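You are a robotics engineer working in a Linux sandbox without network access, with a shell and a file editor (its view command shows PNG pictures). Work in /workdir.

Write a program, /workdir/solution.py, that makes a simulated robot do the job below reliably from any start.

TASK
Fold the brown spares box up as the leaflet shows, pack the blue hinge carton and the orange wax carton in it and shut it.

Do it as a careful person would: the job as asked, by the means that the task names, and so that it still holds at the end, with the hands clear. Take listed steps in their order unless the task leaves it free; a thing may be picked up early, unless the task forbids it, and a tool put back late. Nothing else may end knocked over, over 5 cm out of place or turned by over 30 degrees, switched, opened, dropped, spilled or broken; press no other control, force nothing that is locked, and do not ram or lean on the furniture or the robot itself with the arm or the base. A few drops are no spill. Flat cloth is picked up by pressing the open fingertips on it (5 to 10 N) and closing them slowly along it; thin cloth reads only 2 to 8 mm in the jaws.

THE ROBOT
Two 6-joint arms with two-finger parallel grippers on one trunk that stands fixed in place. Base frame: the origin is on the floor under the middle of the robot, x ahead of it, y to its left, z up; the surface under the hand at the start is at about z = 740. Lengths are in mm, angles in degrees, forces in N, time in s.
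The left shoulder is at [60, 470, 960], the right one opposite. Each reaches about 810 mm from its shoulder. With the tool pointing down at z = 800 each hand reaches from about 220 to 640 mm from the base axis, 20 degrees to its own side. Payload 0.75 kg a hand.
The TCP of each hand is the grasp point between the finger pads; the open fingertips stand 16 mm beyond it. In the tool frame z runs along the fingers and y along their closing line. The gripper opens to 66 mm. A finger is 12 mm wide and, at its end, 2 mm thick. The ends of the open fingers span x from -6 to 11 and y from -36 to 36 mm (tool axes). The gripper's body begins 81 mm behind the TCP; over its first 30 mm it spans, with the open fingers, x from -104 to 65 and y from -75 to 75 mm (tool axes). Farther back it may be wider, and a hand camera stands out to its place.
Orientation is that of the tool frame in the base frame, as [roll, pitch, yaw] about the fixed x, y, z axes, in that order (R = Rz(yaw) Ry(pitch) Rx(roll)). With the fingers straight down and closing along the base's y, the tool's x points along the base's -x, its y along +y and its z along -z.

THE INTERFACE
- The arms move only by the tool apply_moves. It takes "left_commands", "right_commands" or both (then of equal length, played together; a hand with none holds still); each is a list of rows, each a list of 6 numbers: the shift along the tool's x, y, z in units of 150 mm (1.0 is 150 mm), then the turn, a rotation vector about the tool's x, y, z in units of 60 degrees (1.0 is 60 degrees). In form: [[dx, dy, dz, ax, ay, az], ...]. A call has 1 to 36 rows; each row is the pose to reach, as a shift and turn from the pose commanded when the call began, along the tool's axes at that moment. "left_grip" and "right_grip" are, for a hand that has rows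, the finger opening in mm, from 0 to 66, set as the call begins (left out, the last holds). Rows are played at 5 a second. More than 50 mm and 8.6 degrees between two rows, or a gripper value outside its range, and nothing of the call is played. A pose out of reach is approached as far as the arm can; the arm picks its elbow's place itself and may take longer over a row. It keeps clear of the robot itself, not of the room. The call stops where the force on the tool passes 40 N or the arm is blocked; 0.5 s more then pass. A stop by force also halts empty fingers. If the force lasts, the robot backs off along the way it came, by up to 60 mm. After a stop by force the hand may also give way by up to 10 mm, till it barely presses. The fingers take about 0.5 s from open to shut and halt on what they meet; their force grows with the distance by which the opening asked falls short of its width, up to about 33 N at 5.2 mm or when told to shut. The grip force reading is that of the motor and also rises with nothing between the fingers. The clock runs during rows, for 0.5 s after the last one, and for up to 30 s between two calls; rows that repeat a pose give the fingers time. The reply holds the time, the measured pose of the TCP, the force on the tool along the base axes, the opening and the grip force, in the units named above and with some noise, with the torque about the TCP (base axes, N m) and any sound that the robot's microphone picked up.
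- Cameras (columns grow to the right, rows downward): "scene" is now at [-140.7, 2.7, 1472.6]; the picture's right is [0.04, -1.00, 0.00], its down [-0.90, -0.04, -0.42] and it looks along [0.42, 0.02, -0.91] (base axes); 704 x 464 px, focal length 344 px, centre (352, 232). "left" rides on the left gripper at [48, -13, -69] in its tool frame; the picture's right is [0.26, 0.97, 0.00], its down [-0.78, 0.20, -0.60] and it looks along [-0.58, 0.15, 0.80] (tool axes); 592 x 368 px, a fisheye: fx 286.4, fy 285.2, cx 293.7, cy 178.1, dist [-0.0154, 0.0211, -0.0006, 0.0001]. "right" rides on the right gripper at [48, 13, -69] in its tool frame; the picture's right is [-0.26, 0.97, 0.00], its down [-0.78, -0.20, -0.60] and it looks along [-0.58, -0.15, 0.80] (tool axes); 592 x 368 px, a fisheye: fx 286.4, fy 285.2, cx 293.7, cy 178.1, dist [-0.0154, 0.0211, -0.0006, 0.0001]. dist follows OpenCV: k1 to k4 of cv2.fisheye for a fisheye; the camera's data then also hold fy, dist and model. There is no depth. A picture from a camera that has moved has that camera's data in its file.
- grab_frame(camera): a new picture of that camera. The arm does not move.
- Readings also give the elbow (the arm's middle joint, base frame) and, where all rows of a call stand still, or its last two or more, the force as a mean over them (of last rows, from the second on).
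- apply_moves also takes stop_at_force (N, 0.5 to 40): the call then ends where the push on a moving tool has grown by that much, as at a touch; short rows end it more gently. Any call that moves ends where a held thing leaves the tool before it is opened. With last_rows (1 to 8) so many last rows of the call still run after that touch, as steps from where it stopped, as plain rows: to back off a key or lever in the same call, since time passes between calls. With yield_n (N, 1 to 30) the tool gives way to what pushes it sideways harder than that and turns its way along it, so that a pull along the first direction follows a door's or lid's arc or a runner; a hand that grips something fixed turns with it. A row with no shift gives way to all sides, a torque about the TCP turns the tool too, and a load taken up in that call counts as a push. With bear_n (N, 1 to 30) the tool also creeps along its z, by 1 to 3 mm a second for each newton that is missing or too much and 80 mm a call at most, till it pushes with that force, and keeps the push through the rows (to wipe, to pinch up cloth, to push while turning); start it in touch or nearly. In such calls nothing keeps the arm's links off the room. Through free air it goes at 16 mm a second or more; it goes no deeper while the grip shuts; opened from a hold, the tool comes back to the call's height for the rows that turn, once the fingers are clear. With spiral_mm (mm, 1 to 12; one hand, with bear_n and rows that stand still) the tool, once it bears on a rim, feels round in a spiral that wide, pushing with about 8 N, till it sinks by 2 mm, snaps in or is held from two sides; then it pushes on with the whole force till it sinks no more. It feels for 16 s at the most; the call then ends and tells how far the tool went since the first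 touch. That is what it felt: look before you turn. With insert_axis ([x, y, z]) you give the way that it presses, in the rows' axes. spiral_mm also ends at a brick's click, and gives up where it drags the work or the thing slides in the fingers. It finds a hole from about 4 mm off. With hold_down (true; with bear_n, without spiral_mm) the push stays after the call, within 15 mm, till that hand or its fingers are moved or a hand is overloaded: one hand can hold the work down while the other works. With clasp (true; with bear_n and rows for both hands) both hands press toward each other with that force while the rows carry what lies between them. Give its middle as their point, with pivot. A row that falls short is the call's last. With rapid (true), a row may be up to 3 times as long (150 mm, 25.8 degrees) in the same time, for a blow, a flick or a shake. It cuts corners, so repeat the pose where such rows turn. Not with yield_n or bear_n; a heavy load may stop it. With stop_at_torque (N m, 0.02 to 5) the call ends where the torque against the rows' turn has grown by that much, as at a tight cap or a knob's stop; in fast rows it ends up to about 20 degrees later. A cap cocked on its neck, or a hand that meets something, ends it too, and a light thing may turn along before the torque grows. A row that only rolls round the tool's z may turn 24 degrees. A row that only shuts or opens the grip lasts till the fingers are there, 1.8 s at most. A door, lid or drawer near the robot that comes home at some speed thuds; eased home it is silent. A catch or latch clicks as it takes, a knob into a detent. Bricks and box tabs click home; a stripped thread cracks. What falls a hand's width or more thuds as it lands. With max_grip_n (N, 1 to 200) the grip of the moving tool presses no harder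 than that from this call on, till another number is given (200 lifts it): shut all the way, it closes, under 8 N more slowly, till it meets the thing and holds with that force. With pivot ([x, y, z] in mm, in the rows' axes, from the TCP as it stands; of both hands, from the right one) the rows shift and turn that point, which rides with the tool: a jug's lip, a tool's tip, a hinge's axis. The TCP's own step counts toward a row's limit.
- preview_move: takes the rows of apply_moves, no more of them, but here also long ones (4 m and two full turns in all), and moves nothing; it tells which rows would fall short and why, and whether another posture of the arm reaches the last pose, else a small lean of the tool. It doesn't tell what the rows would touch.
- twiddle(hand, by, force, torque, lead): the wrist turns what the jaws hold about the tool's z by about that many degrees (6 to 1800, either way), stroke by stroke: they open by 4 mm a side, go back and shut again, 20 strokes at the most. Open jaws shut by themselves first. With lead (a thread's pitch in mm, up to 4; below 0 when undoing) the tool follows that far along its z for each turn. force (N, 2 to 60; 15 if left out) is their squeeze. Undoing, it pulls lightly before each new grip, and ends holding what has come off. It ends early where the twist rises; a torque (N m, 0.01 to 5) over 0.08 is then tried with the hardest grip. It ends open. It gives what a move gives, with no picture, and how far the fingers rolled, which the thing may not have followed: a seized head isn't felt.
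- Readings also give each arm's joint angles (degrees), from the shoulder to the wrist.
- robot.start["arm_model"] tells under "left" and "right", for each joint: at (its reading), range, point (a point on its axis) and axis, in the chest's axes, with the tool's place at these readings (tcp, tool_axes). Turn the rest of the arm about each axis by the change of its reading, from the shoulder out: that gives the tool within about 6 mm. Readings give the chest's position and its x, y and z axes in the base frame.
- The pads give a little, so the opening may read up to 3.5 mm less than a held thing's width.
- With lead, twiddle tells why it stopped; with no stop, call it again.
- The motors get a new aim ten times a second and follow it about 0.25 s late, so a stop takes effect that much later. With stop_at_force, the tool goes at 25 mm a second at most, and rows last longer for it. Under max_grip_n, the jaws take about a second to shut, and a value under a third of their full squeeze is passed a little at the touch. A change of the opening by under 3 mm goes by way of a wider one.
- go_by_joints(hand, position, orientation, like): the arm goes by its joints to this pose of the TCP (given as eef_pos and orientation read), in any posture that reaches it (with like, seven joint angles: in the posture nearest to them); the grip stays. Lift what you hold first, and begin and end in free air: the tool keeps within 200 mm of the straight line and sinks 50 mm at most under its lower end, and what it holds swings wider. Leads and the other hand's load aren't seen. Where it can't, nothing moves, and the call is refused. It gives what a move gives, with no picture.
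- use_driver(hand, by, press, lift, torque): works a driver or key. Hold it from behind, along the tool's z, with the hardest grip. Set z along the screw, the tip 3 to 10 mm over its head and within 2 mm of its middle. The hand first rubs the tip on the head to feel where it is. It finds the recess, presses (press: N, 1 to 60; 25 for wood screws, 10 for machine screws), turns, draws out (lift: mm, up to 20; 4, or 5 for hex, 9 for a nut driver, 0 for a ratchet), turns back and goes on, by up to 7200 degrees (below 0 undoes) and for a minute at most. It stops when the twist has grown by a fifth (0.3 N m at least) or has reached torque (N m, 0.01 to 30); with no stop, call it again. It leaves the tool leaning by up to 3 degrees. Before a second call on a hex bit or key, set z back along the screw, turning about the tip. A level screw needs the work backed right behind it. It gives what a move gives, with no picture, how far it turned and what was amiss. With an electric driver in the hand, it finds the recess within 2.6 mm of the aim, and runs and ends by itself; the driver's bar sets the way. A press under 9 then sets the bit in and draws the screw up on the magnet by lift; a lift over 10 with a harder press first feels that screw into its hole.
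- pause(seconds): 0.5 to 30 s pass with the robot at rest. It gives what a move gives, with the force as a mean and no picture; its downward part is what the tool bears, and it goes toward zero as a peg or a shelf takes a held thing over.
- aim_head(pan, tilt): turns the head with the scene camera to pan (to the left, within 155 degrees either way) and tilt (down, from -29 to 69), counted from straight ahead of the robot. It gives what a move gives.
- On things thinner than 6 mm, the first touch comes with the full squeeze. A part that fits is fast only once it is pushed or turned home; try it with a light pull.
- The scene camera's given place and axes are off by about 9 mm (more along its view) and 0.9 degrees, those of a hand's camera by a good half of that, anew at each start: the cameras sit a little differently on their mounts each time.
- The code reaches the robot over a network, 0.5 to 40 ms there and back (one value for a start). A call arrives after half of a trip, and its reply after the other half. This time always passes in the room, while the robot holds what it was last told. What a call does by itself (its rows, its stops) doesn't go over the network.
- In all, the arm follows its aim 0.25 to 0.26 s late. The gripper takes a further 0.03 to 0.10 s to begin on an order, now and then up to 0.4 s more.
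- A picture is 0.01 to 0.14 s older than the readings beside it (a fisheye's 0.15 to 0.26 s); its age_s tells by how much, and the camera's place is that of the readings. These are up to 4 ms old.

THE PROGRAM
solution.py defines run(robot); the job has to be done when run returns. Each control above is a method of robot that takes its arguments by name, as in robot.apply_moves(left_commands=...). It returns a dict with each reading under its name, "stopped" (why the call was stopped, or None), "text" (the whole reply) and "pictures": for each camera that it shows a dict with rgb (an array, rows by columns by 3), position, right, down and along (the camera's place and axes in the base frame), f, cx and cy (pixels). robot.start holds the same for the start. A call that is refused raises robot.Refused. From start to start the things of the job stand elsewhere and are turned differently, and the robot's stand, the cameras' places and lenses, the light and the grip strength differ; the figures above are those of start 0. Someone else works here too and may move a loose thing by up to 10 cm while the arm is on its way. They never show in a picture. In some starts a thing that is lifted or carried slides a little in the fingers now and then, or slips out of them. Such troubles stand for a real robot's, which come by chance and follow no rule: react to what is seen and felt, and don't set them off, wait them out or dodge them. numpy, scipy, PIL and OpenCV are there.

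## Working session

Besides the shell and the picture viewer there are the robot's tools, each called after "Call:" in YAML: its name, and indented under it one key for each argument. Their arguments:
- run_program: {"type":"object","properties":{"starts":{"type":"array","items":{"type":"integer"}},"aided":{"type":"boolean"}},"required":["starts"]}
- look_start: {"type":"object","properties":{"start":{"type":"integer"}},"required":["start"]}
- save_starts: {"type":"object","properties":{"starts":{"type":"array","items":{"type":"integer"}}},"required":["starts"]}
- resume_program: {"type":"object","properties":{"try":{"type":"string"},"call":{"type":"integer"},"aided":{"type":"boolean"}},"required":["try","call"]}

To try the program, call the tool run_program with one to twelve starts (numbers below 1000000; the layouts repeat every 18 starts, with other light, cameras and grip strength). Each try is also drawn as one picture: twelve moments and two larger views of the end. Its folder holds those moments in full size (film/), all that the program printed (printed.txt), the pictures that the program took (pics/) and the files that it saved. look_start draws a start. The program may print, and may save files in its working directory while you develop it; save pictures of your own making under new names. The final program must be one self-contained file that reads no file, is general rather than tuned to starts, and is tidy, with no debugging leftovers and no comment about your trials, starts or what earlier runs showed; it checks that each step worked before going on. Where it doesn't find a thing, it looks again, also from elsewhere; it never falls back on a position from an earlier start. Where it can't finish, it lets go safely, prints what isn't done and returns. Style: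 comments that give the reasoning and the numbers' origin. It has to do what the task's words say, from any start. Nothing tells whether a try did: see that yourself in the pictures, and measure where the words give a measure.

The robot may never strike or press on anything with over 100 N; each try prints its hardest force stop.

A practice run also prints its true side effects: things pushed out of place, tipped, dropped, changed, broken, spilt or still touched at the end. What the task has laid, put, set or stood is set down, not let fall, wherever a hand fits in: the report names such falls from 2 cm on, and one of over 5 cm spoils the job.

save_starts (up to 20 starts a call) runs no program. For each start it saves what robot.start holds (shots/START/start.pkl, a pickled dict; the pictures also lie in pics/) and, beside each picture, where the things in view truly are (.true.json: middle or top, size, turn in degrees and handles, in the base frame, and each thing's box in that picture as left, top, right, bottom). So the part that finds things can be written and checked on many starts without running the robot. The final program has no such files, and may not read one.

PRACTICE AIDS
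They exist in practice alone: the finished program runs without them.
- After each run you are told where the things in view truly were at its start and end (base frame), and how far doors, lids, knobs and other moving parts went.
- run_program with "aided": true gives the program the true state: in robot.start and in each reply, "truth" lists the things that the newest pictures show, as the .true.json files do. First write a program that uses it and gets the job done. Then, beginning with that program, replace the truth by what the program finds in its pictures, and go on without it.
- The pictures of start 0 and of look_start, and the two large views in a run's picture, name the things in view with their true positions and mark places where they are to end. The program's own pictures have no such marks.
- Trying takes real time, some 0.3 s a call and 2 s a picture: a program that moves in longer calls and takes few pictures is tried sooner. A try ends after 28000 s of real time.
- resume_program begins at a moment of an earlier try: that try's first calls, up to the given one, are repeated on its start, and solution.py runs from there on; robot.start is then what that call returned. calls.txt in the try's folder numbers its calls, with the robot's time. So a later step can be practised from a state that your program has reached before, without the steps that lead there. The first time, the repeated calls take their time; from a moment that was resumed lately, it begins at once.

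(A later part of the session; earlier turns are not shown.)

```bash
cd /workdir && ls && cat kin.py ctl.py
```

```text
calib.pkl
calib_fit.py
ctl.py
e1.py
flat.py
kin.py
lib0.py
mk.py
mock.py
model.py
mont.py
pics
plan.py
runs
shots
solution.py
start0
t.py
tab.py
v
vis0.py
wrap.py
SIDE={'left':1,'right':-1}
def _rx(a): c,s=np.cos(a),np.sin(a); return np.array([[1,0,0],[0,c,-s],[0,s,c]])
def _ry(a): c,s=np.cos(a),np.sin(a); return np.array([[c,0,s],[0,1,0],[-s,0,c]])
def _rz(a): c,s=np.cos(a),np.sin(a); return np.array([[c,-s,0],[s,c,0],[0,0,1]])
TOOL=np.array([[0,0,1.],[0,1,0],[-1,0,0]])
def fk(h,q,full=False):
    s=SIDE[h]; a=np.radians(q)
    p0=np.array([60.,470*s,960]); R0=_rz(-s*a[0]); R1=R0@_ry(a[1])
    p1=p0+R1@[60,0,300]; R2=R1@_ry(a[2]-np.pi/2)
    p2=p1+R2@[300,0,0]; R3=R2@_rx(-s*a[3]); R4=R3@_ry(a[4]); R5=R4@_rx(-s*a[5])
    p=p2+R4@[199.8,0,0]
    if full:
        ax=np.array([[0,0,-s],R0[:,1],R0[:,1],-s*R2[:,0],R3[:,1],-s*R4[:,0]]); pts=np.array([p0,p0,p1,p2,p2,p2])
        return p,R5@TOOL,ax,pts
    return p,R5@TOOL
def ik(h,p,R,near=None):
    s=SIDE[h]; w=p-199.8*R[:,2]-[60,470*s,960]
    yaw=np.arctan2(w[1],w[0]); r=np.hypot(w[0],w[1]); d=np.hypot(r,w[2]); L=np.hypot(60,300)
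    if d>L+300: return None
    el=np.arctan2(w[2],r); up=el+np.arccos((L*L+d*d-9e4)/(2*L*d)); fore=el-np.arccos((9e4+d*d-L*L)/(600*d))
    q2=np.pi/2-up-np.arctan2(60,300); q3=np.pi/2-fore-q2
    M=(_rz(yaw)@_ry(-fore)).T@R@TOOL.T
    b=np.arccos(np.clip(M[0,0],-1,1)); a=np.arctan2(M[1,0],-M[2,0]); c=np.arctan2(M[0,1],M[0,2])
    sols=[np.degrees([-s*yaw,q2,q3,-s*a,b,-s*c]),np.degrees([-s*yaw,q2,q3,-s*a+np.pi,-b,-s*c+np.pi])]
    sols=[(x+180)%360-180 for x in sols]
    return sols[0] if near is None else min(sols,key=lambda x:np.abs(x-near).sum())
def jq(r,h): return np.delete(np.array(r[h+'_joint angles'],float),2)
def grav(h,q):
    p,R,ax,pts=fk(h,q,True)
    ms=[(0.8,pts[1]+0.7*(pts[2]-pts[1]),1),(0.85,pts[2]+0.6*(pts[3]-pts[2]),2),(0.9,pts[3]+0.45*(p-pts[3]),4)]
    return np.array([sum(m*np.cross((c-pts[j])/1000,[0,0,-9.81])@ax[j] for m,c,k in ms if k>=j) for j in range(6)])
import numpy as np, cv2, time, pickle, builtins
from scipy.spatial.transform import Rotation as Rot
np.set_printoptions(precision=1, suppress=True, linewidth=200)
_f=open('log.txt','w')
def print(*a): builtins.print(*a,file=_f,flush=True)
DOWN = np.array([[-1.,0,0],[0,1,0],[0,0,-1]])
def V(*a): return np.array(a,float)
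def rot(axis, deg):
    axis = np.array({'x':[1,0,0],'y':[0,1,0],'z':[0,0,1]}[axis] if isinstance(axis,str) else axis, float)
    return Rot.from_rotvec(axis/np.linalg.norm(axis)*np.radians(deg)).as_matrix()
def rpy(o): return Rot.from_euler('xyz', o, degrees=True).as_matrix()
def frame(z, x=None, y=None):
    z=np.array(z,float); z/=np.linalg.norm(z)
    if x is not None:
        x=np.array(x,float); x-=z*(x@z); x/=np.linalg.norm(x); y=np.cross(z,x)
    else:
        y=np.array(y,float); y-=z*(y@z); y/=np.linalg.norm(y); x=np.cross(y,z)
    return np.array([x,y,z]).T
def sd(a): return np.sin(np.radians(a))
def cd(a): return np.cos(np.radians(a))
def tr(r):
    T={t['name']:t for t in r.get('truth',[])}
    o=''
    if 'brown spares box' in T:
        b=T['brown spares box']; o+="box %d,%d,%d y%d t%d "%(*b['centre'],b['yaw']+90,b['tilt'])
    for n in sorted(T):
        if 'now' in T[n] and abs(T[n]['now'])>0.5: o+=''.join(w[0] for w in n[17:].split())+f"={T[n]['now']:.0f} "
    return o
TIP=V(2,0,16)
CAL={'left':([-1.13,-0.99,0.41,3.26,-0.6,1.05],[0,0.03,0.15,0.7,0,0]),'right':([1.43,0.77,-0.5,-4.78,0.5,-0.92],[0,-0.04,0,-0.71,0.2,0])}
KJ=V(1.3,4.2,4,0.95,1.0,0.25)
class Arm:
    def __init__(s,h,r):
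        s.h=h; s.off,s.flex=map(np.array,CAL[h]); s.bias=np.zeros(6); s.read(r); s.sync(); s.grip=None
    def read(s,r):
        h=s.h; s.raw=np.array(r[h+'_eef_pos'],float),rpy(r[h+'_orientation']); q=jq(r,h); q2=ik(h,*s.raw,q)
        s.q=(q+q2)/2 if q2 is not None and np.abs(q-q2).max()<0.6 else q
        s.pose=fk(h,s.q+s.dq(s.q)); s.F=np.array(r[h+'_ft_force']); s.w=r[h+'_grip_width']
    def sync(s): s.cmd=s.raw; s.qd=s.q.copy(); s.goal=s.pose; s.s=np.zeros(6); s.push=np.zeros(3)
    def dq(s,q): return s.off+s.flex*grav(s.h,q)
    def aim(s,p,R,F,tip):
        q=ik(s.h,p,R,s.qd)
        if q is None: raise ValueError(f'{s.h} cannot reach {p}')
        q=q-s.dq(q); s.s=np.clip(s.s+(q-s.qd)/0.12,-1,1); s.qd=q; s.goal=(p,R); s.push=F
        g=grav(s.h,q); P,Rq,ax,pts=fk(s.h,q,True); P=P+Rq@tip
        c=q+s.bias+V(0,0.6-0.135*g[1],0.3,0,0,0)+s.s*V(.12,0.1*abs(g[1]),.45,.15,.2,.12)+np.cross(ax,(P-pts)/1000)@F/KJ
        return fk(s.h,c)
class Bot:
    def __init__(s,robot):
        s.r=robot; s.last=robot.start; s.a={h:Arm(h,robot.start) for h in SIDE}; s.tip={h:TIP for h in SIDE}; s.box()
    def box(s,C=None,yaw=None):
        if C is None:
            T={t['name']:t for t in s.last['truth']}['brown spares box']; C=T['centre']; yaw=T['yaw']+90
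        s.C=V(C[0],C[1],740); s.B=rot('z',yaw)
    def now(s,h,goal=False):
        p,R=s.a[h].goal if goal else s.a[h].pose
        return s.B.T@(p+R@s.tip[h]-s.C),s.B.T@R
    def path(s,h,ways,step):
        p,R=s.now(h,True); F=s.B.T@s.a[h].push; o=[]
        for w in ways:
            p2=p if w[0] is None else np.array(w[0],float); R2=w[1] if len(w)>1 and w[1] is not None else R; F2=np.array(w[2],float) if len(w)>2 else np.zeros(3)
            rv=Rot.from_matrix(R.T@R2).as_rotvec(); n=max(1,int(np.ceil(max(np.linalg.norm(p2-p)/step,np.degrees(np.linalg.norm(rv))/6.5))))
            for t in np.arange(1,n+1)/n:
                Rt=s.B@R@Rot.from_rotvec(rv*t).as_matrix(); o.append((s.C+s.B@(p+(p2-p)*t)-Rt@s.tip[h],Rt,s.B@(F+(F2-F)*t)))
            p,R,F=p2,R2,F2
        return o
    def go(s,L=None,R=None,gl=None,gr=None,step=30,tag='',**kw):
        P={h:s.path(h,w if isinstance(w,list) else [w],step) for h,w in (('left',L),('right',R)) if w is not None}
        G={'left':gl,'right':gr}
        for h in SIDE:
            if G[h] is not None and h not in P: P[h]=[(*s.a[h].goal,s.a[h].push)]
        return s.play(P,G,tag,**kw)
    def play(s,P,G={},tag='',**kw):
        n=max(map(len,P.values())); C={h:[s.a[h].aim(*p[min(i,len(p)-1)],s.tip[h]) for i in range(n)] for h,p in P.items()}
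        rows=[]; prev={h:s.a[h].cmd for h in P}
        for i in range(n):
            rv={h:Rot.from_matrix(prev[h][1].T@C[h][i][1]).as_rotvec() for h in P}
            m=int(np.ceil(max(max(np.linalg.norm(C[h][i][0]-prev[h][0])/49,np.degrees(np.linalg.norm(rv[h]))/8.4,.1) for h in P)))
            rows+=[{h:(prev[h][0]+(C[h][i][0]-prev[h][0])*t,prev[h][1]@Rot.from_rotvec(rv[h]*t).as_matrix()) for h in P} for t in np.arange(1,m+1)/m]; prev=rows[-1]
        for i in range(0,len(rows),20):
            args=dict(kw)
            for h in P:
                p0,R0=s.a[h].cmd
                args[h+'_commands']=[[float(v) for v in np.r_[R0.T@(w[h][0]-p0)/150,np.degrees(Rot.from_matrix(R0.T@w[h][1]).as_rotvec())/60]] for w in rows[i:i+20]]
                if G.get(h) is not None and i==0: args[h+'_grip']=float(G[h])
                s.a[h].cmd=rows[i:i+20][-1][h]
            s.last=s.r.apply_moves(**args); s.n+=1
            for h in SIDE: s.a[h].read(s.last)
            for k in s.last:
                if not k.startswith(('left_','right_','left joints','right joints','chest','head')) and k not in ('stopped','text','t','truth','pictures'): print('   NOTE',k,s.last[k])
            if s.last['stopped']:
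                print('STOP',s.last['stopped'])
                for h in P: s.a[h].sync()
                break
        if tag is not None:
            print(f'#{s.n} {tag}',*[f"{h[0].upper()} {s.now(h)[0]} e{s.now(h)[0]-s.now(h,True)[0]} F{(s.B.T@s.a[h].F).round().astype(int)} w{s.a[h].w:.1f}" for h in P],tr(s.last))
        s.saved[s.n]=pickle.dumps(({h:vars(s.a[h]) for h in SIDE},s.tip,s.C,s.B))
        return s.last
    n=0; saved={}
    def joint(s,L=None,R=None,gl=None,gr=None,tag='joint',flip=False):
        P={}
        for h,w in (('left',L),('right',R)):
            if w is None: continue
            a=s.a[h]; Rw=s.B@w[1]; q0=a.qd+a.dq(a.qd); q1=ik(h,s.C+s.B@np.array(w[0],float)-Rw@s.tip[h],Rw)
            if flip: q1=(q1*[1,1,1,1,-1,1]+[0,0,0,180,0,180]+180)%360-180
            n=int(np.ceil(np.abs((q1-q0)*[2,2,1.5,1,1,1]).max()/6+.01)); P[h]=[(*fk(h,q0+(q1-q0)*t),np.zeros(3)) for t in np.arange(1,n+1)/n]
        return s.play(P,{'left':gl,'right':gr},tag)
    def absolute(s,h,p,R):
        a=s.a[h]; s.last=s.r.go_by_joints(hand=h,position=[float(v) for v in p],orientation=[float(v) for v in Rot.from_matrix(R).as_euler('xyz',degrees=True)]); s.n+=1
        a.read(s.last); a.sync(); a.cmd=(np.array(p,float),R); print('abs',h,a.raw[0]-p,ik(h,*a.cmd,a.q)-a.q,s.last['stopped'],s.last['t'])
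    def trim(s,h,n=1):
        a=s.a[h]
        for i in range(n):
            e=a.qd-a.q; big=abs(e)>0.1; a.bias=a.bias+np.clip(e,-.4,.4)*(big&(e*a.s>0)); a.s=np.where(big,np.sign(e),a.s); s.play({h:[(*a.goal,a.push)]},tag='trim')
    def pic(s,*cs):
        for c in cs:
            r=s.r.grab_frame(camera=c); s.n+=1; print(f'#{s.n} PIC',c,tr(r)); s.saved[s.n]=s.saved.get(s.n-1)
            s.pics.append((c,r['pictures'][c],{h:(s.a[h].q,s.a[h].w) for h in SIDE},r.get('truth')))
        return r
    pics=[]
    def head(s,pan,tilt): s.r.aim_head(pan=pan,tilt=tilt); s.n+=1; s.saved[s.n]=s.saved.get(s.n-1)
```

```bash
cd /workdir && cat model.py plan.py wrap.py mk.py mock.py e1.py
```

```text
def _rect(u0,u1,v0,v1): return [(u0,v0),(u1,v0),(u1,v1),(u0,v1)]
def _sym(p): return p+[(u,-v) for u,v in p[::-1]]
PAN={'base':(None,(0,0),(1,0),_rect(-66.5,66.5,-108.3,108.3)),
 'fw':('base',(-66.5,0),(-1,0),_rect(-129,-66.5,-105,105)),
 'bw':('base',(66.5,0),(1,0),_rect(66.5,129.8,-105,105)),
 'l':('bw',(129.8,0),(1,0),_rect(129.8,259,-97.6,97.6)),
 'tf':('l',(259,0),(1,0),_sym([(259,94),(292,94),(308,87),(315,70)]))}
for _k,_s in (('l',1),('r',-1)):
    _m=lambda p,f=1:[(u*f,v*_s) for u,v in p]
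    _ear=[(69,105),(70,164),(74,168),(111,168),(123.5,143),(126.5,105)]
    PAN[_k+'fe']=('fw',(0,105*_s),(0,_s),_m(_ear,-1)); PAN[_k+'be']=('bw',(0,105*_s),(0,_s),_m(_ear))
    PAN[_k+'ow']=('base',(0,108.3*_s),(0,_s),_m(_rect(-66.5,66.5,108.3,171.3)))
    PAN[_k+'wt']=(_k+'ow',(0,171.3*_s),(0,_s),_m(_rect(-63,63,171.3,178.1)))
    PAN[_k+'iw']=(_k+'wt',(0,178.1*_s),(0,_s),_m([(-63,178.1),(63,178.1),(60,239.7),(-60,239.7)]))
    PAN[_k+'lw']=('l',(0,97.6*_s),(0,_s),_m([(130,97.6),(134,112),(147,127),(168,142),(190,152),(233,152),(251,97.6)]))
def place(ang):
    T={}
    for n,(par,h,d,poly) in PAN.items():
        if par is None: T[n]=(np.eye(3),np.zeros(3)); continue
        R=rot([d[1],-d[0],0],ang.get(n,0)); c=V(*h,1.5); R0,t0=T[par]; T[n]=(R0@R,R0@(c-R@c)+t0)
    return T
def on(ang,n,u,v,w=0): R,t=place(ang)[n]; return R@V(u,v,1.5+w)+t
def _boxpts(x,y,z,d=8):
    g=[np.linspace(a,b,int(abs(b-a)/d)+2) for a,b in (x,y,z)]; P=np.stack(np.meshgrid(*g),-1).reshape(-1,3)
    return P[np.isin(P[:,0],x)|np.isin(P[:,1],y)|np.isin(P[:,2],z)]
def hand(w,h):
    o={}
    for s,n in ((1,'f+'),(-1,'f-')):
        P=[]
        for d in list(np.arange(0,75,2.))+[80,88,96]:
            xs=np.linspace(-3.3-d*.335,7.5+d*.305,9) if d<76 else np.linspace(-19,21,9)
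            P+=[(x,s*(w/2+y),16-d) for x in xs for y in np.linspace(min(d*.11,10),min(1.8+d*.44,28),4)]
        o[n]=np.array(P)
    o['rail']=_boxpts((-30,30),(-76,76),(-112,-80)); o['cam']=_boxpts((30,72),(-13*SIDE[h]-12,-13*SIDE[h]+12),(-101,-69))
    o['d405']=np.r_[_boxpts((-118,-59),(-21,21),(-150,-99)),_boxpts((-60,22),(-25,25),(-145,-112))]
    o['wrist']=_boxpts((-25,25),(-35,35),(-230,-140))
    return o
def pdist(P,T,poly):
    Q=(P-T[1])@T[0]-[0,0,1.5]; A=np.array(poly,float); B=np.roll(A,-1,0); D=B-A; E=Q[:,None,:2]-A
    t=np.clip((E*D).sum(-1)/(D*D).sum(-1),0,1); d=np.linalg.norm(E-t[...,None]*D,axis=-1).min(1)
    c=D[:,0]*E[...,1]-D[:,1]*E[...,0]; d[(c>0).all(1)|(c<0).all(1)]=0
    return np.hypot(d,Q[:,2])-1.5
def clear(ang,hands,cx=None,lim=8):
    """hands: {h:(tip point,R,tip,w)} in box frame; lists what is nearer than lim"""
    from scipy.spatial import cKDTree
    T=place(ang); o=[]; W={}
    for h,(p,R,tip,w) in hands.items():
        W[h]={n:(P-tip)@R.T+p for n,P in hand(w,h).items()}
        for n,P in W[h].items():
            far=np.linalg.norm(P-p,axis=1)>14
            for k in PAN:
                d=pdist(P[far],T[k],PAN[k][3]); i=d.argmin()
                if d[i]<(1.5 if n[0]=='f' else lim): o.append(f'{h[0]}.{n}-{k} {d[i]:.0f}'+(f'@{np.linalg.norm(P[far][i]-p):.0f}' if n[0]=='f' else ''))
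            if P[far,2].min()<(0 if n[0]=='f' else lim): o.append(f'{h[0]}.{n}-table {P[:,2].min():.0f}')
            if cx:
                d=np.hypot(np.maximum(P[:,0]+cx-165,0),np.maximum(P[:,2]-95,0)).min()
                if d<25: o.append(f'{h[0]}.{n}-chest {d:.0f}')
    if len(W)==2:
        d=min((cKDTree(A).query(B)[0].min(),a,b) for a,A in W['left'].items() for b,B in W['right'].items())
        if d[0]<35: o.append(f'HANDS {d[0]:.0f} {d[1]} {d[2]}')
    return o
def aim(az,el,roll=0):
    """tool pointing along azimuth az (0=+u, 90=+v), el below the horizontal; roll 0 = camera mount on top"""
    return rot('z',az)@rot('y',el)@TOOL@rot('z',roll)
import os; os.makedirs('/tmp/mock',exist_ok=True); os.chdir('/tmp/mock')
for f in ('ctl','kin','model'): exec(open(f'/workdir/{f}.py').read())
print=builtins.print
def chk(tag,ang,hands,C=(310,0)):
    o=''
    for h,(p,R,tip,w) in hands.items():
        q=ik(h,V(*C,740)+p-R@tip,R); o+=f' {h[0]}{None if q is None else q.round().astype(int).tolist()}'
    print(tag,o,*clear(ang,hands,C[0]),sep=' | ')
def run(robot):
    import traceback,builtins
    b=Bot(robot)
    if STATE:
        b.n=STATE[0]; A,b.tip,b.C,b.B=pickle.loads(STATE[1])
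        for h in A:
            vars(b.a[h]).update(A[h])
            if type(robot).__name__=='Mock': robot.c[h]=A[h]['cmd']; robot.q[h]=A[h]['q']
    try: main(b)
    except Exception: builtins.print(traceback.format_exc()[-700:])
    pickle.dump(b.saved,open('saved.pkl','wb')); pickle.dump(b.pics,open('pics.pkl','wb'))
    robot.aim_head(pan=150,tilt=-20)
# usage: mk.py exp.py [run call]  -> solution.py for an experiment (optionally resumed), then mock it
import sys,glob,pickle,os
st=None
if len(sys.argv)>2:
    n=int(sys.argv[3]); st=(n,pickle.load(open(glob.glob(f'runs/{sys.argv[2]}*')[0]+'/saved.pkl','rb'))[n])
open('solution.py','w').write(open('ctl.py').read()+open('kin.py').read()+open('model.py').read()+open(sys.argv[1]).read()+f'STATE={st!r}\n'+open('wrap.py').read())
os.system('python3 mock.py')
"""Kinematic stand-in for the robot: catches typos, row limits and reach before a real try."""
import sys,os,pickle,json,runpy,numpy as np
from scipy.spatial.transform import Rotation as Rot
exec(open('/workdir/kin.py').read())
class Mock:
    class Refused(Exception): pass
    def __init__(s,n):
        s.start=pickle.load(open(f'/workdir/shots/{n}/start.pkl','rb'))
        s.start['truth']=json.load(open(f'/workdir/shots/{n}/pics/000_scene.true.json'))['things']
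        s.st=dict(s.start); s.n=0; s.pics=0
        s.c={h:(np.array(s.st[h+'_eef_pos']),Rot.from_euler('xyz',s.st[h+'_orientation'],degrees=True).as_matrix()) for h in SIDE}
        s.q={h:jq(s.st,h) for h in SIDE}
    def apply_moves(s,**k):
        s.n+=1; s.st=dict(s.st)
        for h in SIDE:
            rows=k.get(h+'_commands')
            if rows is None: continue
            json.dumps(k); assert 1<=len(rows)<=36
            p0,R0=s.c[h]; warn=None
            for r in rows:
                assert len(r)==6
                p=p0+R0@np.array(r[:3])*150; R=R0@Rot.from_rotvec(np.radians(60)*np.array(r[3:])).as_matrix()
                assert np.linalg.norm(p-s.c[h][0])<=50 and np.degrees(Rot.from_matrix(R@s.c[h][1].T).magnitude())<=8.6,(h,s.n)
                s.c[h]=p,R; q=ik(h,p,R,s.q[h])
                if q is None or q[2]<12: warn=f'reach {p.round()}'
                else:
                    if q[1]>70 or q[2]>178 or q[4]>126 or q[4]<-105 or abs(q[3])>175 or abs(q[5])>175: warn=f'limit {q.round()}'
                    if np.abs(q-s.q[h]).max()>25: warn=f'jump {s.q[h].round()} {q.round()}'
                    s.q[h]=q
            if warn: print('MOCK call',s.n,h,warn)
            s.st[h+'_eef_pos']=list(p); s.st[h+'_orientation']=list(Rot.from_matrix(R).as_euler('xyz',degrees=True))
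            s.st[h+'_joint angles']=[round(float(x),1) for x in np.insert(s.q[h],2,0)]
            if h+'_grip' in k: s.st[h+'_grip_width']=k[h+'_grip']
        s.st['t']+=0.5+0.2*len(k.get('left_commands') or k['right_commands'])
        return s.st
    def go_by_joints(s,hand,position,orientation,like=None):
        s.c[hand]=np.array(position),Rot.from_euler('xyz',orientation,degrees=True).as_matrix(); s.q[hand]=ik(hand,*s.c[hand],None if like is None else np.delete(like,2))
        return s.apply_moves(**{hand+'_commands':[[0]*6]})
    def grab_frame(s,camera): s.n+=1; s.pics+=1; return {'pictures':{camera:s.start['pictures'][camera]},'truth':s.start['truth']}
    def aim_head(s,pan,tilt): s.n+=1; return s.st
    def pause(s,seconds): s.n+=1; return s.st
    def preview_move(s,**k): return {'text':''}
if __name__=='__main__':
    m=Mock(int(sys.argv[1]) if len(sys.argv)>1 else 3); os.makedirs('/tmp/mock',exist_ok=True); os.chdir('/tmp/mock')
    runpy.run_path('/workdir/solution.py')['run'](m); print('mock ok',m.n,'calls',m.pics,'pics',round(m.st['t']),'s')
def main(b):
    b.box([304,30],-3.3)
    b.head(0,55)
    b.absolute('left',V(400,280,950),DOWN); b.absolute('right',V(400,-200,950),DOWN)
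    b.tip['left']=V(2,35,16)
    b.joint(R=([205,-40,60],aim(45,58)),L=([210,162,70],aim(-90,40,-90)))
    b.go(R=([205,-40,14],),L=([210,160,10],),step=15)
    b.go(R=[([205,-40,3],),(None,None,[0,0,-14])],step=4)
    b.go(L=([210,159,1],),step=3)
    b.go(L=[([210,152,1],),(None,None,[0,-8,0])],step=2)
    def edge(a,f=8): return (on({'llw':a},'llw',210,152,-.5),None,[0,-f*cd(a),-f*sd(a)+2])
    for a in (5,15,30,45,55): b.go(L=edge(a),step=3)
    b.go(L=[edge(a,5) for a in (45,35)]+[([210,165,30],)],step=6)
    b.go(L=[([210,160,7],aim(-90,30,-90)),([210,135,7],)],step=8)
    b.pic('left')
    b.go(R=([205,-40,60],))
    b.go(R=([0,-70,15],aim(60,48)))
    b.go(R=[([0,-70,3],),(None,None,[0,0,-16])],step=4)
    def fork(a,v,el,roll): return (on({'bw':a},'l',210,v,-3),rot('y',-roll)@aim(-90,el,-90))
    b.go(L=fork(12,125,25,10),step=8)
    b.go(L=fork(25,105,15,20),step=8)
    for a in (40,60): b.go(L=fork(a,100,10,a*.75),step=10)
    b.pic('left','scene')
    for a in (75,90): b.go(L=fork(a,100,10,a*.72),step=10)
    b.pic('left','scene','right')
```

View /workdir/start0/pics/000_scene.png

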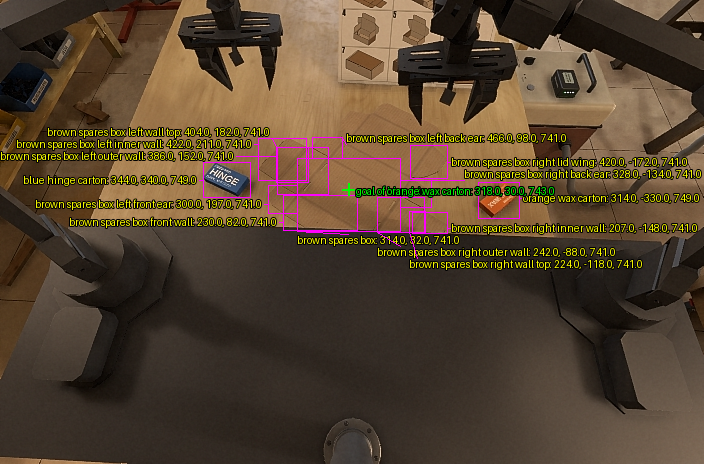

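```bash
cd /workdir && ls v runs runs/010* pics shots/3 shots/3/pics && cat shots/3/pics/000_scene.true.json | head -c 5000; cat vis0.py flat.py calib_fit.py mont.py
```

```text
pics:

runs:
002_start1
003_start0
004_start3
005_start3
006_start3
007_start21
007_start3
008_start21
008_start3
009_start3
010_start3

runs/010_start3:
calls.txt
film
film.png
log.txt
pics
pics.pkl
printed.txt
saved.pkl
solution.py

shots/3:
pics
start.pkl

shots/3/pics:
000_left.json
000_left.png
000_left.true.json
000_right.json
000_right.png
000_right.true.json
000_scene.json
000_scene.png
000_scene.true.json

v:
a.png
all0.png
all1.png
b.png
{"time_s": 0.0, "things": [{"name": "brown spares box", "centre": [304.0, 30.0, 741.0], "size": [216.0, 133.0, 3.0], "yaw": -93.0, "tilt": 0, "foot_top_z": [740.0, 743.0], "box": [318, 206, 418, 271]}, {"name": "blue hinge carton", "centre": [433.0, 365.0, 749.0], "size": [100.0, 52.0, 19.0], "yaw": 136.0, "tilt": 0, "foot_top_z": [740.0, 759.0], "box": [227, 158, 272, 192]}, {"name": "brown spares box inside", "top": [308.0, 30.0, 743.0], "size": [172.0, 106.0], "yaw": -93.0}, {"name": "orange wax carton", "centre": [458.0, -264.0, 749.0], "size": [90.0, 45.0, 18.0], "yaw": 51.0, "tilt": 0, "foot_top_z": [740.0, 758.0], "box": [473, 183, 514, 218]}, {"name": "brown spares box left wall top", "centre": [314.0, 205.0, 741.0], "moves": "turns", "axis": [1.0, -0.06, 0.0], "pivot": [314.0, 201.0, 741.0], "now": 0.0, "shut_open": [90.0, 0.0], "box": [290, 202, 308, 245]}, {"name": "brown spares box left outer wall", "centre": [312.0, 170.0, 741.0], "moves": "turns", "axis": [1.0, -0.06, 0.0], "pivot": [310.0, 138.0, 741.0], "now": 0.0, "shut_open": [90.0, 0.0], "box": [292, 201, 332, 252]}, {"name": "brown spares box left back ear", "centre": [408.0, 159.0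, 741.0], "handles": [[406.0, 184.0, 741.0]], "moves": "turns", "axis": [1.0, -0.06, 0.0], "pivot": [409.0, 129.0, 741.0], "now": 0.0, "shut_open": [90.0, 0.0], "box": [311, 186, 339, 205]}, {"name": "brown spares box left inner wall", "centre": [316.0, 239.0, 741.0], "handles": [[318.0, 262.0, 741.0]], "moves": "turns", "axis": [1.0, -0.06, 0.0], "pivot": [314.0, 208.0, 741.0], "now": 0.0, "shut_open": [90.0, 0.0], "box": [266, 198, 305, 245]}, {"name": "brown spares box right outer wall", "centre": [296.0, -110.0, 741.0], "moves": "turns", "axis": [-1.0, 0.06, 0.0], "pivot": [297.0, -78.0, 741.0], "now": 0.0, "shut_open": [90.0, 0.0], "box": [411, 222, 444, 277]}, {"name": "brown spares box right back ear", "centre": [392.0, -110.0, 741.0], "handles": [[387.0, -135.0, 741.0]], "moves": "turns", "axis": [-1.0, 0.06, 0.0], "pivot": [396.0, -80.0, 741.0], "now": 0.0, "shut_open": [90.0, 0.0], "box": [417, 202, 444, 226]}, {"name": "brown spares box right wall top", "centre": [294.0, -144.0, 741.0], "moves": "turns", "axis": [-1.0, 0.06, 0.0], "pivot": [294.0, -141.0, 741.0], "now": 0.0, "shut_open": [90.0, 0.0], "box": [440, 228, 447, 276]}, {"name": "brown spares box right inner wall", "centre": [292.0, -179.0, 741.0], "handles": [[290.0, -202.0, 741.0]], "moves": "turns", "axis": [-1.0, 0.06, 0.0], "pivot": [293.0, -148.0, 741.0], "now": 0.0, "shut_open": [90.0, 0.0], "box": [442, 229, 473, 280]}, {"name": "brown spares box right front ear", "centre": [199.0, -99.0, 741.0], "handles": [[202.0, -124.0, 741.0]], "moves": "turns", "axis": [-1.0, 0.06, 0.0], "pivot": [199.0, -69.0, 741.0], "now": -0.0, "shut_open": [90.0, 0.0], "box": [409, 272, 436, 278]}, {"name": "brown spares box left front ear", "centre": [215.0, 170.0, 741.0], "handles": [[221.0, 195.0, 741.0]], "moves":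 "turns", "axis": [1.0, -0.06, 0.0], "pivot": [211.0, 141.0, 741.0], "now": -0.0, "shut_open": [90.0, 0.0], "box": [291, 248, 319, 260]}, {"name": "brown spares box left lid wing", "centre": [507.0, 139.0, 741.0], "handles": [[522.0, 160.0, 741.0]], "moves": "turns", "axis": [1.0, -0.06, 0.0], "pivot": [502.0, 116.0, 741.0], "now": 0.0, "shut_open": [90.0, 0.0], "box": [328, 153, 352, 187]}, {"name": "brown spares box back wall", "centre": [402.0, 24.0, 741.0], "moves": "turns", "axis": [-0.06, -1.0, 0.0], "pivot": [370.0, 26.0, 741.0], "now": -0.0, "shut_open": [90.0, 0.0], "box": [334, 187, 420, 222]}]}import numpy as np, cv2, pickle, json
from scipy.spatial.transform import Rotation as Rot
from scipy.optimize import least_squares
np.set_printoptions(precision=1, suppress=True, linewidth=200)
def load(path):
    d=json.load(open(path+'.json')); d['rgb']=cv2.imread(path+'.png')[:,:,::-1].copy(); return d
def campose(p):
    R=np.array([p['right'],p['down'],p['along']]).T
    return np.array(p['position'],float), Rot.from_matrix(R).as_matrix()
def proj(p,P,pose=None):
    c,R=pose or campose(p)
    Q=(np.asarray(P,float)-c)@R
    if p.get('model')=='fisheye':
        r=np.hypot(Q[...,0],Q[...,1])+1e-9; th=np.arctan2(r,Q[...,2]); k=p['dist']
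        td=th*(1+k[0]*th**2+k[1]*th**4+k[2]*th**6+k[3]*th**8)
        return np.stack([p['cx']+p['f']*td*Q[...,0]/r,p['cy']+p['fy']*td*Q[...,1]/r],-1)
    return np.stack([p['cx']+p['f']*Q[...,0]/Q[...,2],p['cy']+p['f']*Q[...,1]/Q[...,2]],-1)
def boxT(c,yaw):
    return np.array([c[0],c[1],743.]),Rot.from_euler('z',yaw+90,degrees=True).as_matrix()
def rect(p,pose,u0=-140,u1=330,v0=-260,v1=260,s=2):
    U,V=np.meshgrid(np.arange(u1,u0,-1/s),np.arange(v1,v0,-1/s),indexing='ij')
    q=proj(p,np.stack([U,V,0*U],-1),pose).astype('float32')
    return cv2.remap(p['rgb'],q[...,0],q[...,1],cv2.INTER_CUBIC)
def inbox(p,T):
    c,R=campose(p); return T[1].T@(c-T[0]),T[1].T@R
from vis0 import *
HALF=[(315,0),(315,70),(308,87),(292,94),(259,94),(251,98),(232,152),(192,152),(168,143),(146,126),(130,103),(127,140),(112,168),(70,168),(66.5,171.3),(61,172),(61,239.7),(-61,239.7),(-61,172),(-66.5,171.3),(-70,168),(-112,168),(-127,140),(-129,105),(-129,0)]
OUT=np.array(HALF+[(u,-v) for u,v in HALF[::-1]],float)
CRE=[((-66.5,-100),(-66.5,100)),((66.5,-100),(66.5,100)),((129.7,-95),(129.7,95)),((259,-90),(259,90))]
EDG=[((315,-65),(315,65)),((-129,100),(-129,20)),((-129,-20),(-129,-100))]
SLOT=[]
for s in (1,-1):
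    CRE+=[((135,97.6*s),(248,97.6*s)),((72,105*s),(124,105*s)),((-72,105*s),(-124,105*s)),((-58,174.7*s),(58,174.7*s)),((-15,108.3*s),(15,108.3*s))]
    for e in [((20,239.7),(-20,239.7)),((62.7,182),(60.3,234)),((-60.3,234),(-62.7,182)),((110,168),(75,168)),((-75,168),(-110,168)),((230,152),(194,152))]:
        EDG.append(tuple((u,v*s) for u,v in e)[::s])
    SLOT+=[((68,112*s),(68,160*s)),((-68,112*s),(-68,160*s)),((25,101.9*s),(46,101.9*s)),((-25,101.9*s),(-46,101.9*s))]
def pieces(lines,kind,L=30):
    o=[]
    for a,b in lines:
        a=np.r_[a,0.];b=np.r_[b,0.]; n=max(1,round(np.linalg.norm(b-a)/L))
        o+=[(a+(b-a)*k/n,a+(b-a)*(k+1)/n,kind) for k in range(n)]
    return o
SEG=pieces(CRE,0)+pieces(EDG,1)+pieces(SLOT,2)
def feats(p):
    r=p['rgb'].astype('float32'); L=np.log(r+5); Ls=cv2.GaussianBlur(L,(0,0),1.5)
    g=L.mean(-1); ch=L[...,1]-0.6*L[...,0]-0.4*L[...,2]; rb=Ls[...,0]-Ls[...,2]; gs=Ls.mean(-1)
    bright=gs>np.percentile(gs,60); ref=np.median(rb[bright]); gm=np.median(gs[bright])
    bad=((rb<ref-0.35)|(rb>ref+0.5)|(gs<gm-0.65)).astype('uint8')
    bad=cv2.dilate(cv2.morphologyEx(bad,cv2.MORPH_OPEN,np.ones((9,9))),np.ones((13,13)))
    return np.dstack([g,ch,1-bad]).astype('float32')
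def samp(F,q): 
    sh=q.shape[:-1]; q=q.reshape(sh[0],-1,2).astype('float32')
    return cv2.remap(F,q[...,0],q[...,1],cv2.INTER_LINEAR).reshape(*sh,-1)
from scipy.ndimage import gaussian_filter1d as gf
def moved(pose,x,about=None):
    R=Rot.from_rotvec(np.radians(x[3:6])).as_matrix(); a=pose[0] if about is None else about
    return a+R@(pose[0]-a)+x[:3],R@pose[1]
def fit(p,pose,F=None,ranges=(20,12,6,4,3)):
    F=feats(p) if F is None else F
    A=np.array([s[0] for s in SEG]);B=np.array([s[1] for s in SEG]);K=np.array([s[2] for s in SEG])
    T=(B-A)/np.linalg.norm(B-A,axis=1)[:,None]; N=np.cross(T,[0,0,1.]); M=(A+B)/2
    for rg in ranges:
        o=np.arange(-rg-7,rg+7.1,0.5); t=np.linspace(0,1,24)
        P=A[:,None,None]+(B-A)[:,None,None]*t[None,None,:,None]+N[:,None,None]*o[None,:,None,None]
        S=samp(F,proj(p,P,pose)); ok=S[...,2].min(2)>0.99
        g=S[...,0].mean(2); ch=S[...,1].mean(2)
        resp=np.where(K[:,None]==1,gf(ch,3,axis=1,order=1)*7.5/0.04,(gf(g,3,axis=1)-gf(g,10,axis=1))/-0.04)
        ok=cv2.erode(ok.astype('uint8'),np.ones((1,25)))>0
        resp=np.where(ok&(np.abs(o)<=rg),resp,-1); i=resp.argmax(1); n=np.arange(len(i)); sc=resp[n,i]
        good=(sc>0.35)&(resp[n,i-1]>-1)&(resp[n,np.minimum(i+1,len(o)-1)]>-1)
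        if good.sum()<8: return pose,0,9
        q=proj(p,(M+N*o[i][:,None])[good],pose)
        def res(x):
            ps=moved(pose,x); a=proj(p,(M-T)[good],ps); b=proj(p,(M+T)[good],ps); d=(b-a)/np.linalg.norm(b-a,axis=1)[:,None]
            return np.r_[d[:,0]*(q-a)[:,1]-d[:,1]*(q-a)[:,0],x/[20,20,20,5,5,5]]
        r=least_squares(res,np.zeros(6),loss='cauchy',f_scale=rg/4); pose=moved(pose,r.x); e=np.abs(r.fun[:-6])
    fit.obs=((M-T)[good],(M+T)[good],q)
    return pose,(e<1.5).sum(),np.median(e)
def coarse(p,pose,F,S=3.):
    us=np.arange(-200,380,S); vs=np.arange(-310,310,S); U,V=np.meshgrid(us,vs,indexing='ij'); G=np.stack([U,V,0*U],-1)
    px=lambda a:np.round((np.array(a)[:,::-1]-[vs[0],us[0]])/S*16).astype('int32')
    m=cv2.fillPoly(np.zeros(U.shape,'float32'),[px(OUT)],1,shift=4); c=cv2.polylines(np.zeros(U.shape,'float32'),[px(l) for l in CRE+SLOT],False,1,shift=4)
    bl=lambda a,s:cv2.GaussianBlur(a,(0,0),s)
    T=np.dstack([-(bl(c,1)-bl(c,3))*4,bl(m,1)-bl(m,5)])[18:-18,18:-18]; best=(-1,)
    for yaw in np.arange(-9,9.1,1.5):
        ps=moved(pose,np.r_[0,0,0,0,0,yaw]); I=samp(F,proj(p,G,ps)); w=(I[...,2]>0.99).astype('float32')
        hp=lambda a,s:w*(a-bl(a*w,s)/(bl(w,s)+1e-3))
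        I=np.dstack([np.clip(hp(I[...,0],3),-.06,.06),np.clip(hp(I[...,1],5),-.03,.03)*2])
        C=cv2.matchTemplate(I,T,cv2.TM_CCORR); k=np.unravel_index(C.argmax(),C.shape)
        if C[k]>best[0]: best=(C[k],(ps[0]-np.r_[(np.array(k)-18)*S,0],ps[1]))
    return best[1]
def locate(p,pose):
    F=feats(p); return fit(p,coarse(p,pose,F),F,(12,8,5,3,3))
fit.obs=None
from flat import *
exec(open('kin.py').read())
np.set_printoptions(precision=2)
def grav(h,q):
    p,R,ax,pts=fk(h,q,True)
    ms=[(0.8,pts[1]+0.7*(pts[2]-pts[1]),1),(0.85,pts[2]+0.6*(pts[3]-pts[2]),2),(0.9,pts[3]+0.45*(p-pts[3]),4)]
    return np.array([sum(m*np.cross((c-pts[j])/1000,[0,0,-9.81])@ax[j] for m,c,k in ms if k>=j) for j in range(6)])
for run in ['008_start3','008_start21']:
  L=pickle.load(open(f'runs/{run}/log.pkl','rb')); T=boxT([304,30],-93.3)
  for H in SIDE:
    D=[]
    for h,p,r,c in L:
        if h!=H or p is None: continue
        P=np.array(r[h+'_eef_pos']);R=Rot.from_euler('xyz',r[h+'_orientation'],degrees=True).as_matrix(); q=ik(h,P,R,jq(r,h))
        cp=campose(p); D.append(dict(p=p,q=q,F=feats(p),m=(R.T@(cp[0]-P),R.T@cp[1]),g=grav(h,q)))
    def pred(d,x):
        dq=x[:6].copy(); dq[[1,2,3,4]]+=x[12:16]*d['g'][[1,2,3,4]]; dq[[3,4]]+=x[16:18]*np.tanh(d['g'][[3,4]]/0.05)
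        P,R=fk(H,d['q']+dq); m=moved(d['m'],x[6:12])
        return T[1].T@(P+R@m[0]-T[0]),T[1].T@R@m[1]
    x=np.zeros(18)
    def res(x,sig):
        o=[]
        for d in D:
            if d['n']<nmin: continue
            ps=pred(d,x); A,B,q=d['obs']; a=proj(d['p'],A,ps); b=proj(d['p'],B,ps); t=(b-a)/np.linalg.norm(b-a,axis=1)[:,None]
            o.append(t[:,0]*(q-a)[:,1]-t[:,1]*(q-a)[:,0])
        return np.r_[np.concatenate(o),x/sig]
    full=np.array([3]*6+[3]*3+[.5]*3+[1]*6,float)
    for it in range(3):
        nmin=22 if it==0 else 12
        for d in D:
            d['ps'],d['n'],e=locate(d['p'],pred(d,x)) if it==0 else fit(d['p'],pred(d,x),d['F'],(8,5,3)); d['obs']=fit.obs
        r=least_squares(res,x,args=(full,),loss='soft_l1'); x=r.x
    print(run,H,[d['n'].item() if d['n'] else 0 for d in D],np.std([d['m'][0] for d in D],0))
    for name,off in [('full',[]),('noback',[16,17]),('noflex',range(12,18))]:
        sig=full.copy(); sig[list(off)]=1e-4; x0=x.copy(); x0[list(off)]=0
        r=least_squares(res,x0,args=(sig,),loss='soft_l1',x_scale=sig)
        print(' ',name,np.median(np.abs(r.fun)).round(2),r.x[:6],r.x[6:12],r.x[12:],'poserr',np.median([np.abs(pred(d,r.x)[0]-d['ps'][0]) for d in D if d['n']>22],0))
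import sys,cv2,glob,numpy as np
# usage: mont.py run scale cols [from to]
run=glob.glob(f'runs/{sys.argv[1]}*')[0]; sc=float(sys.argv[2]); cols=int(sys.argv[3])
fs=sorted(f for f in glob.glob(run+'/pics/*.png') if '/000_' not in f)
if len(sys.argv)>4: fs=eval('fs['+sys.argv[4]+']') if ':' in sys.argv[4] else [fs[int(i)] for i in sys.argv[4].split(',')]
ims=[]
for f in fs:
    im=cv2.imread(f)
    if 'scene' in f: im=cv2.resize(im[130:314,204:500],(592,368),interpolation=cv2.INTER_CUBIC)
    else: im=im[::-1,::-1]
    im=(255*(im/255)**0.8).astype('uint8')
    im=cv2.resize(im,None,fx=sc,fy=sc,interpolation=cv2.INTER_CUBIC if sc>1 else cv2.INTER_AREA)
    cv2.putText(im,f.split('/')[-1][:-4],(3,14),0,0.5,(0,255,255),1); ims.append(im)
while len(ims)%cols: ims.append(0*ims[0])
cv2.imwrite('v/a.png',np.vstack([np.hstack(ims[i:i+cols]) for i in range(0,len(ims),cols)]))
```

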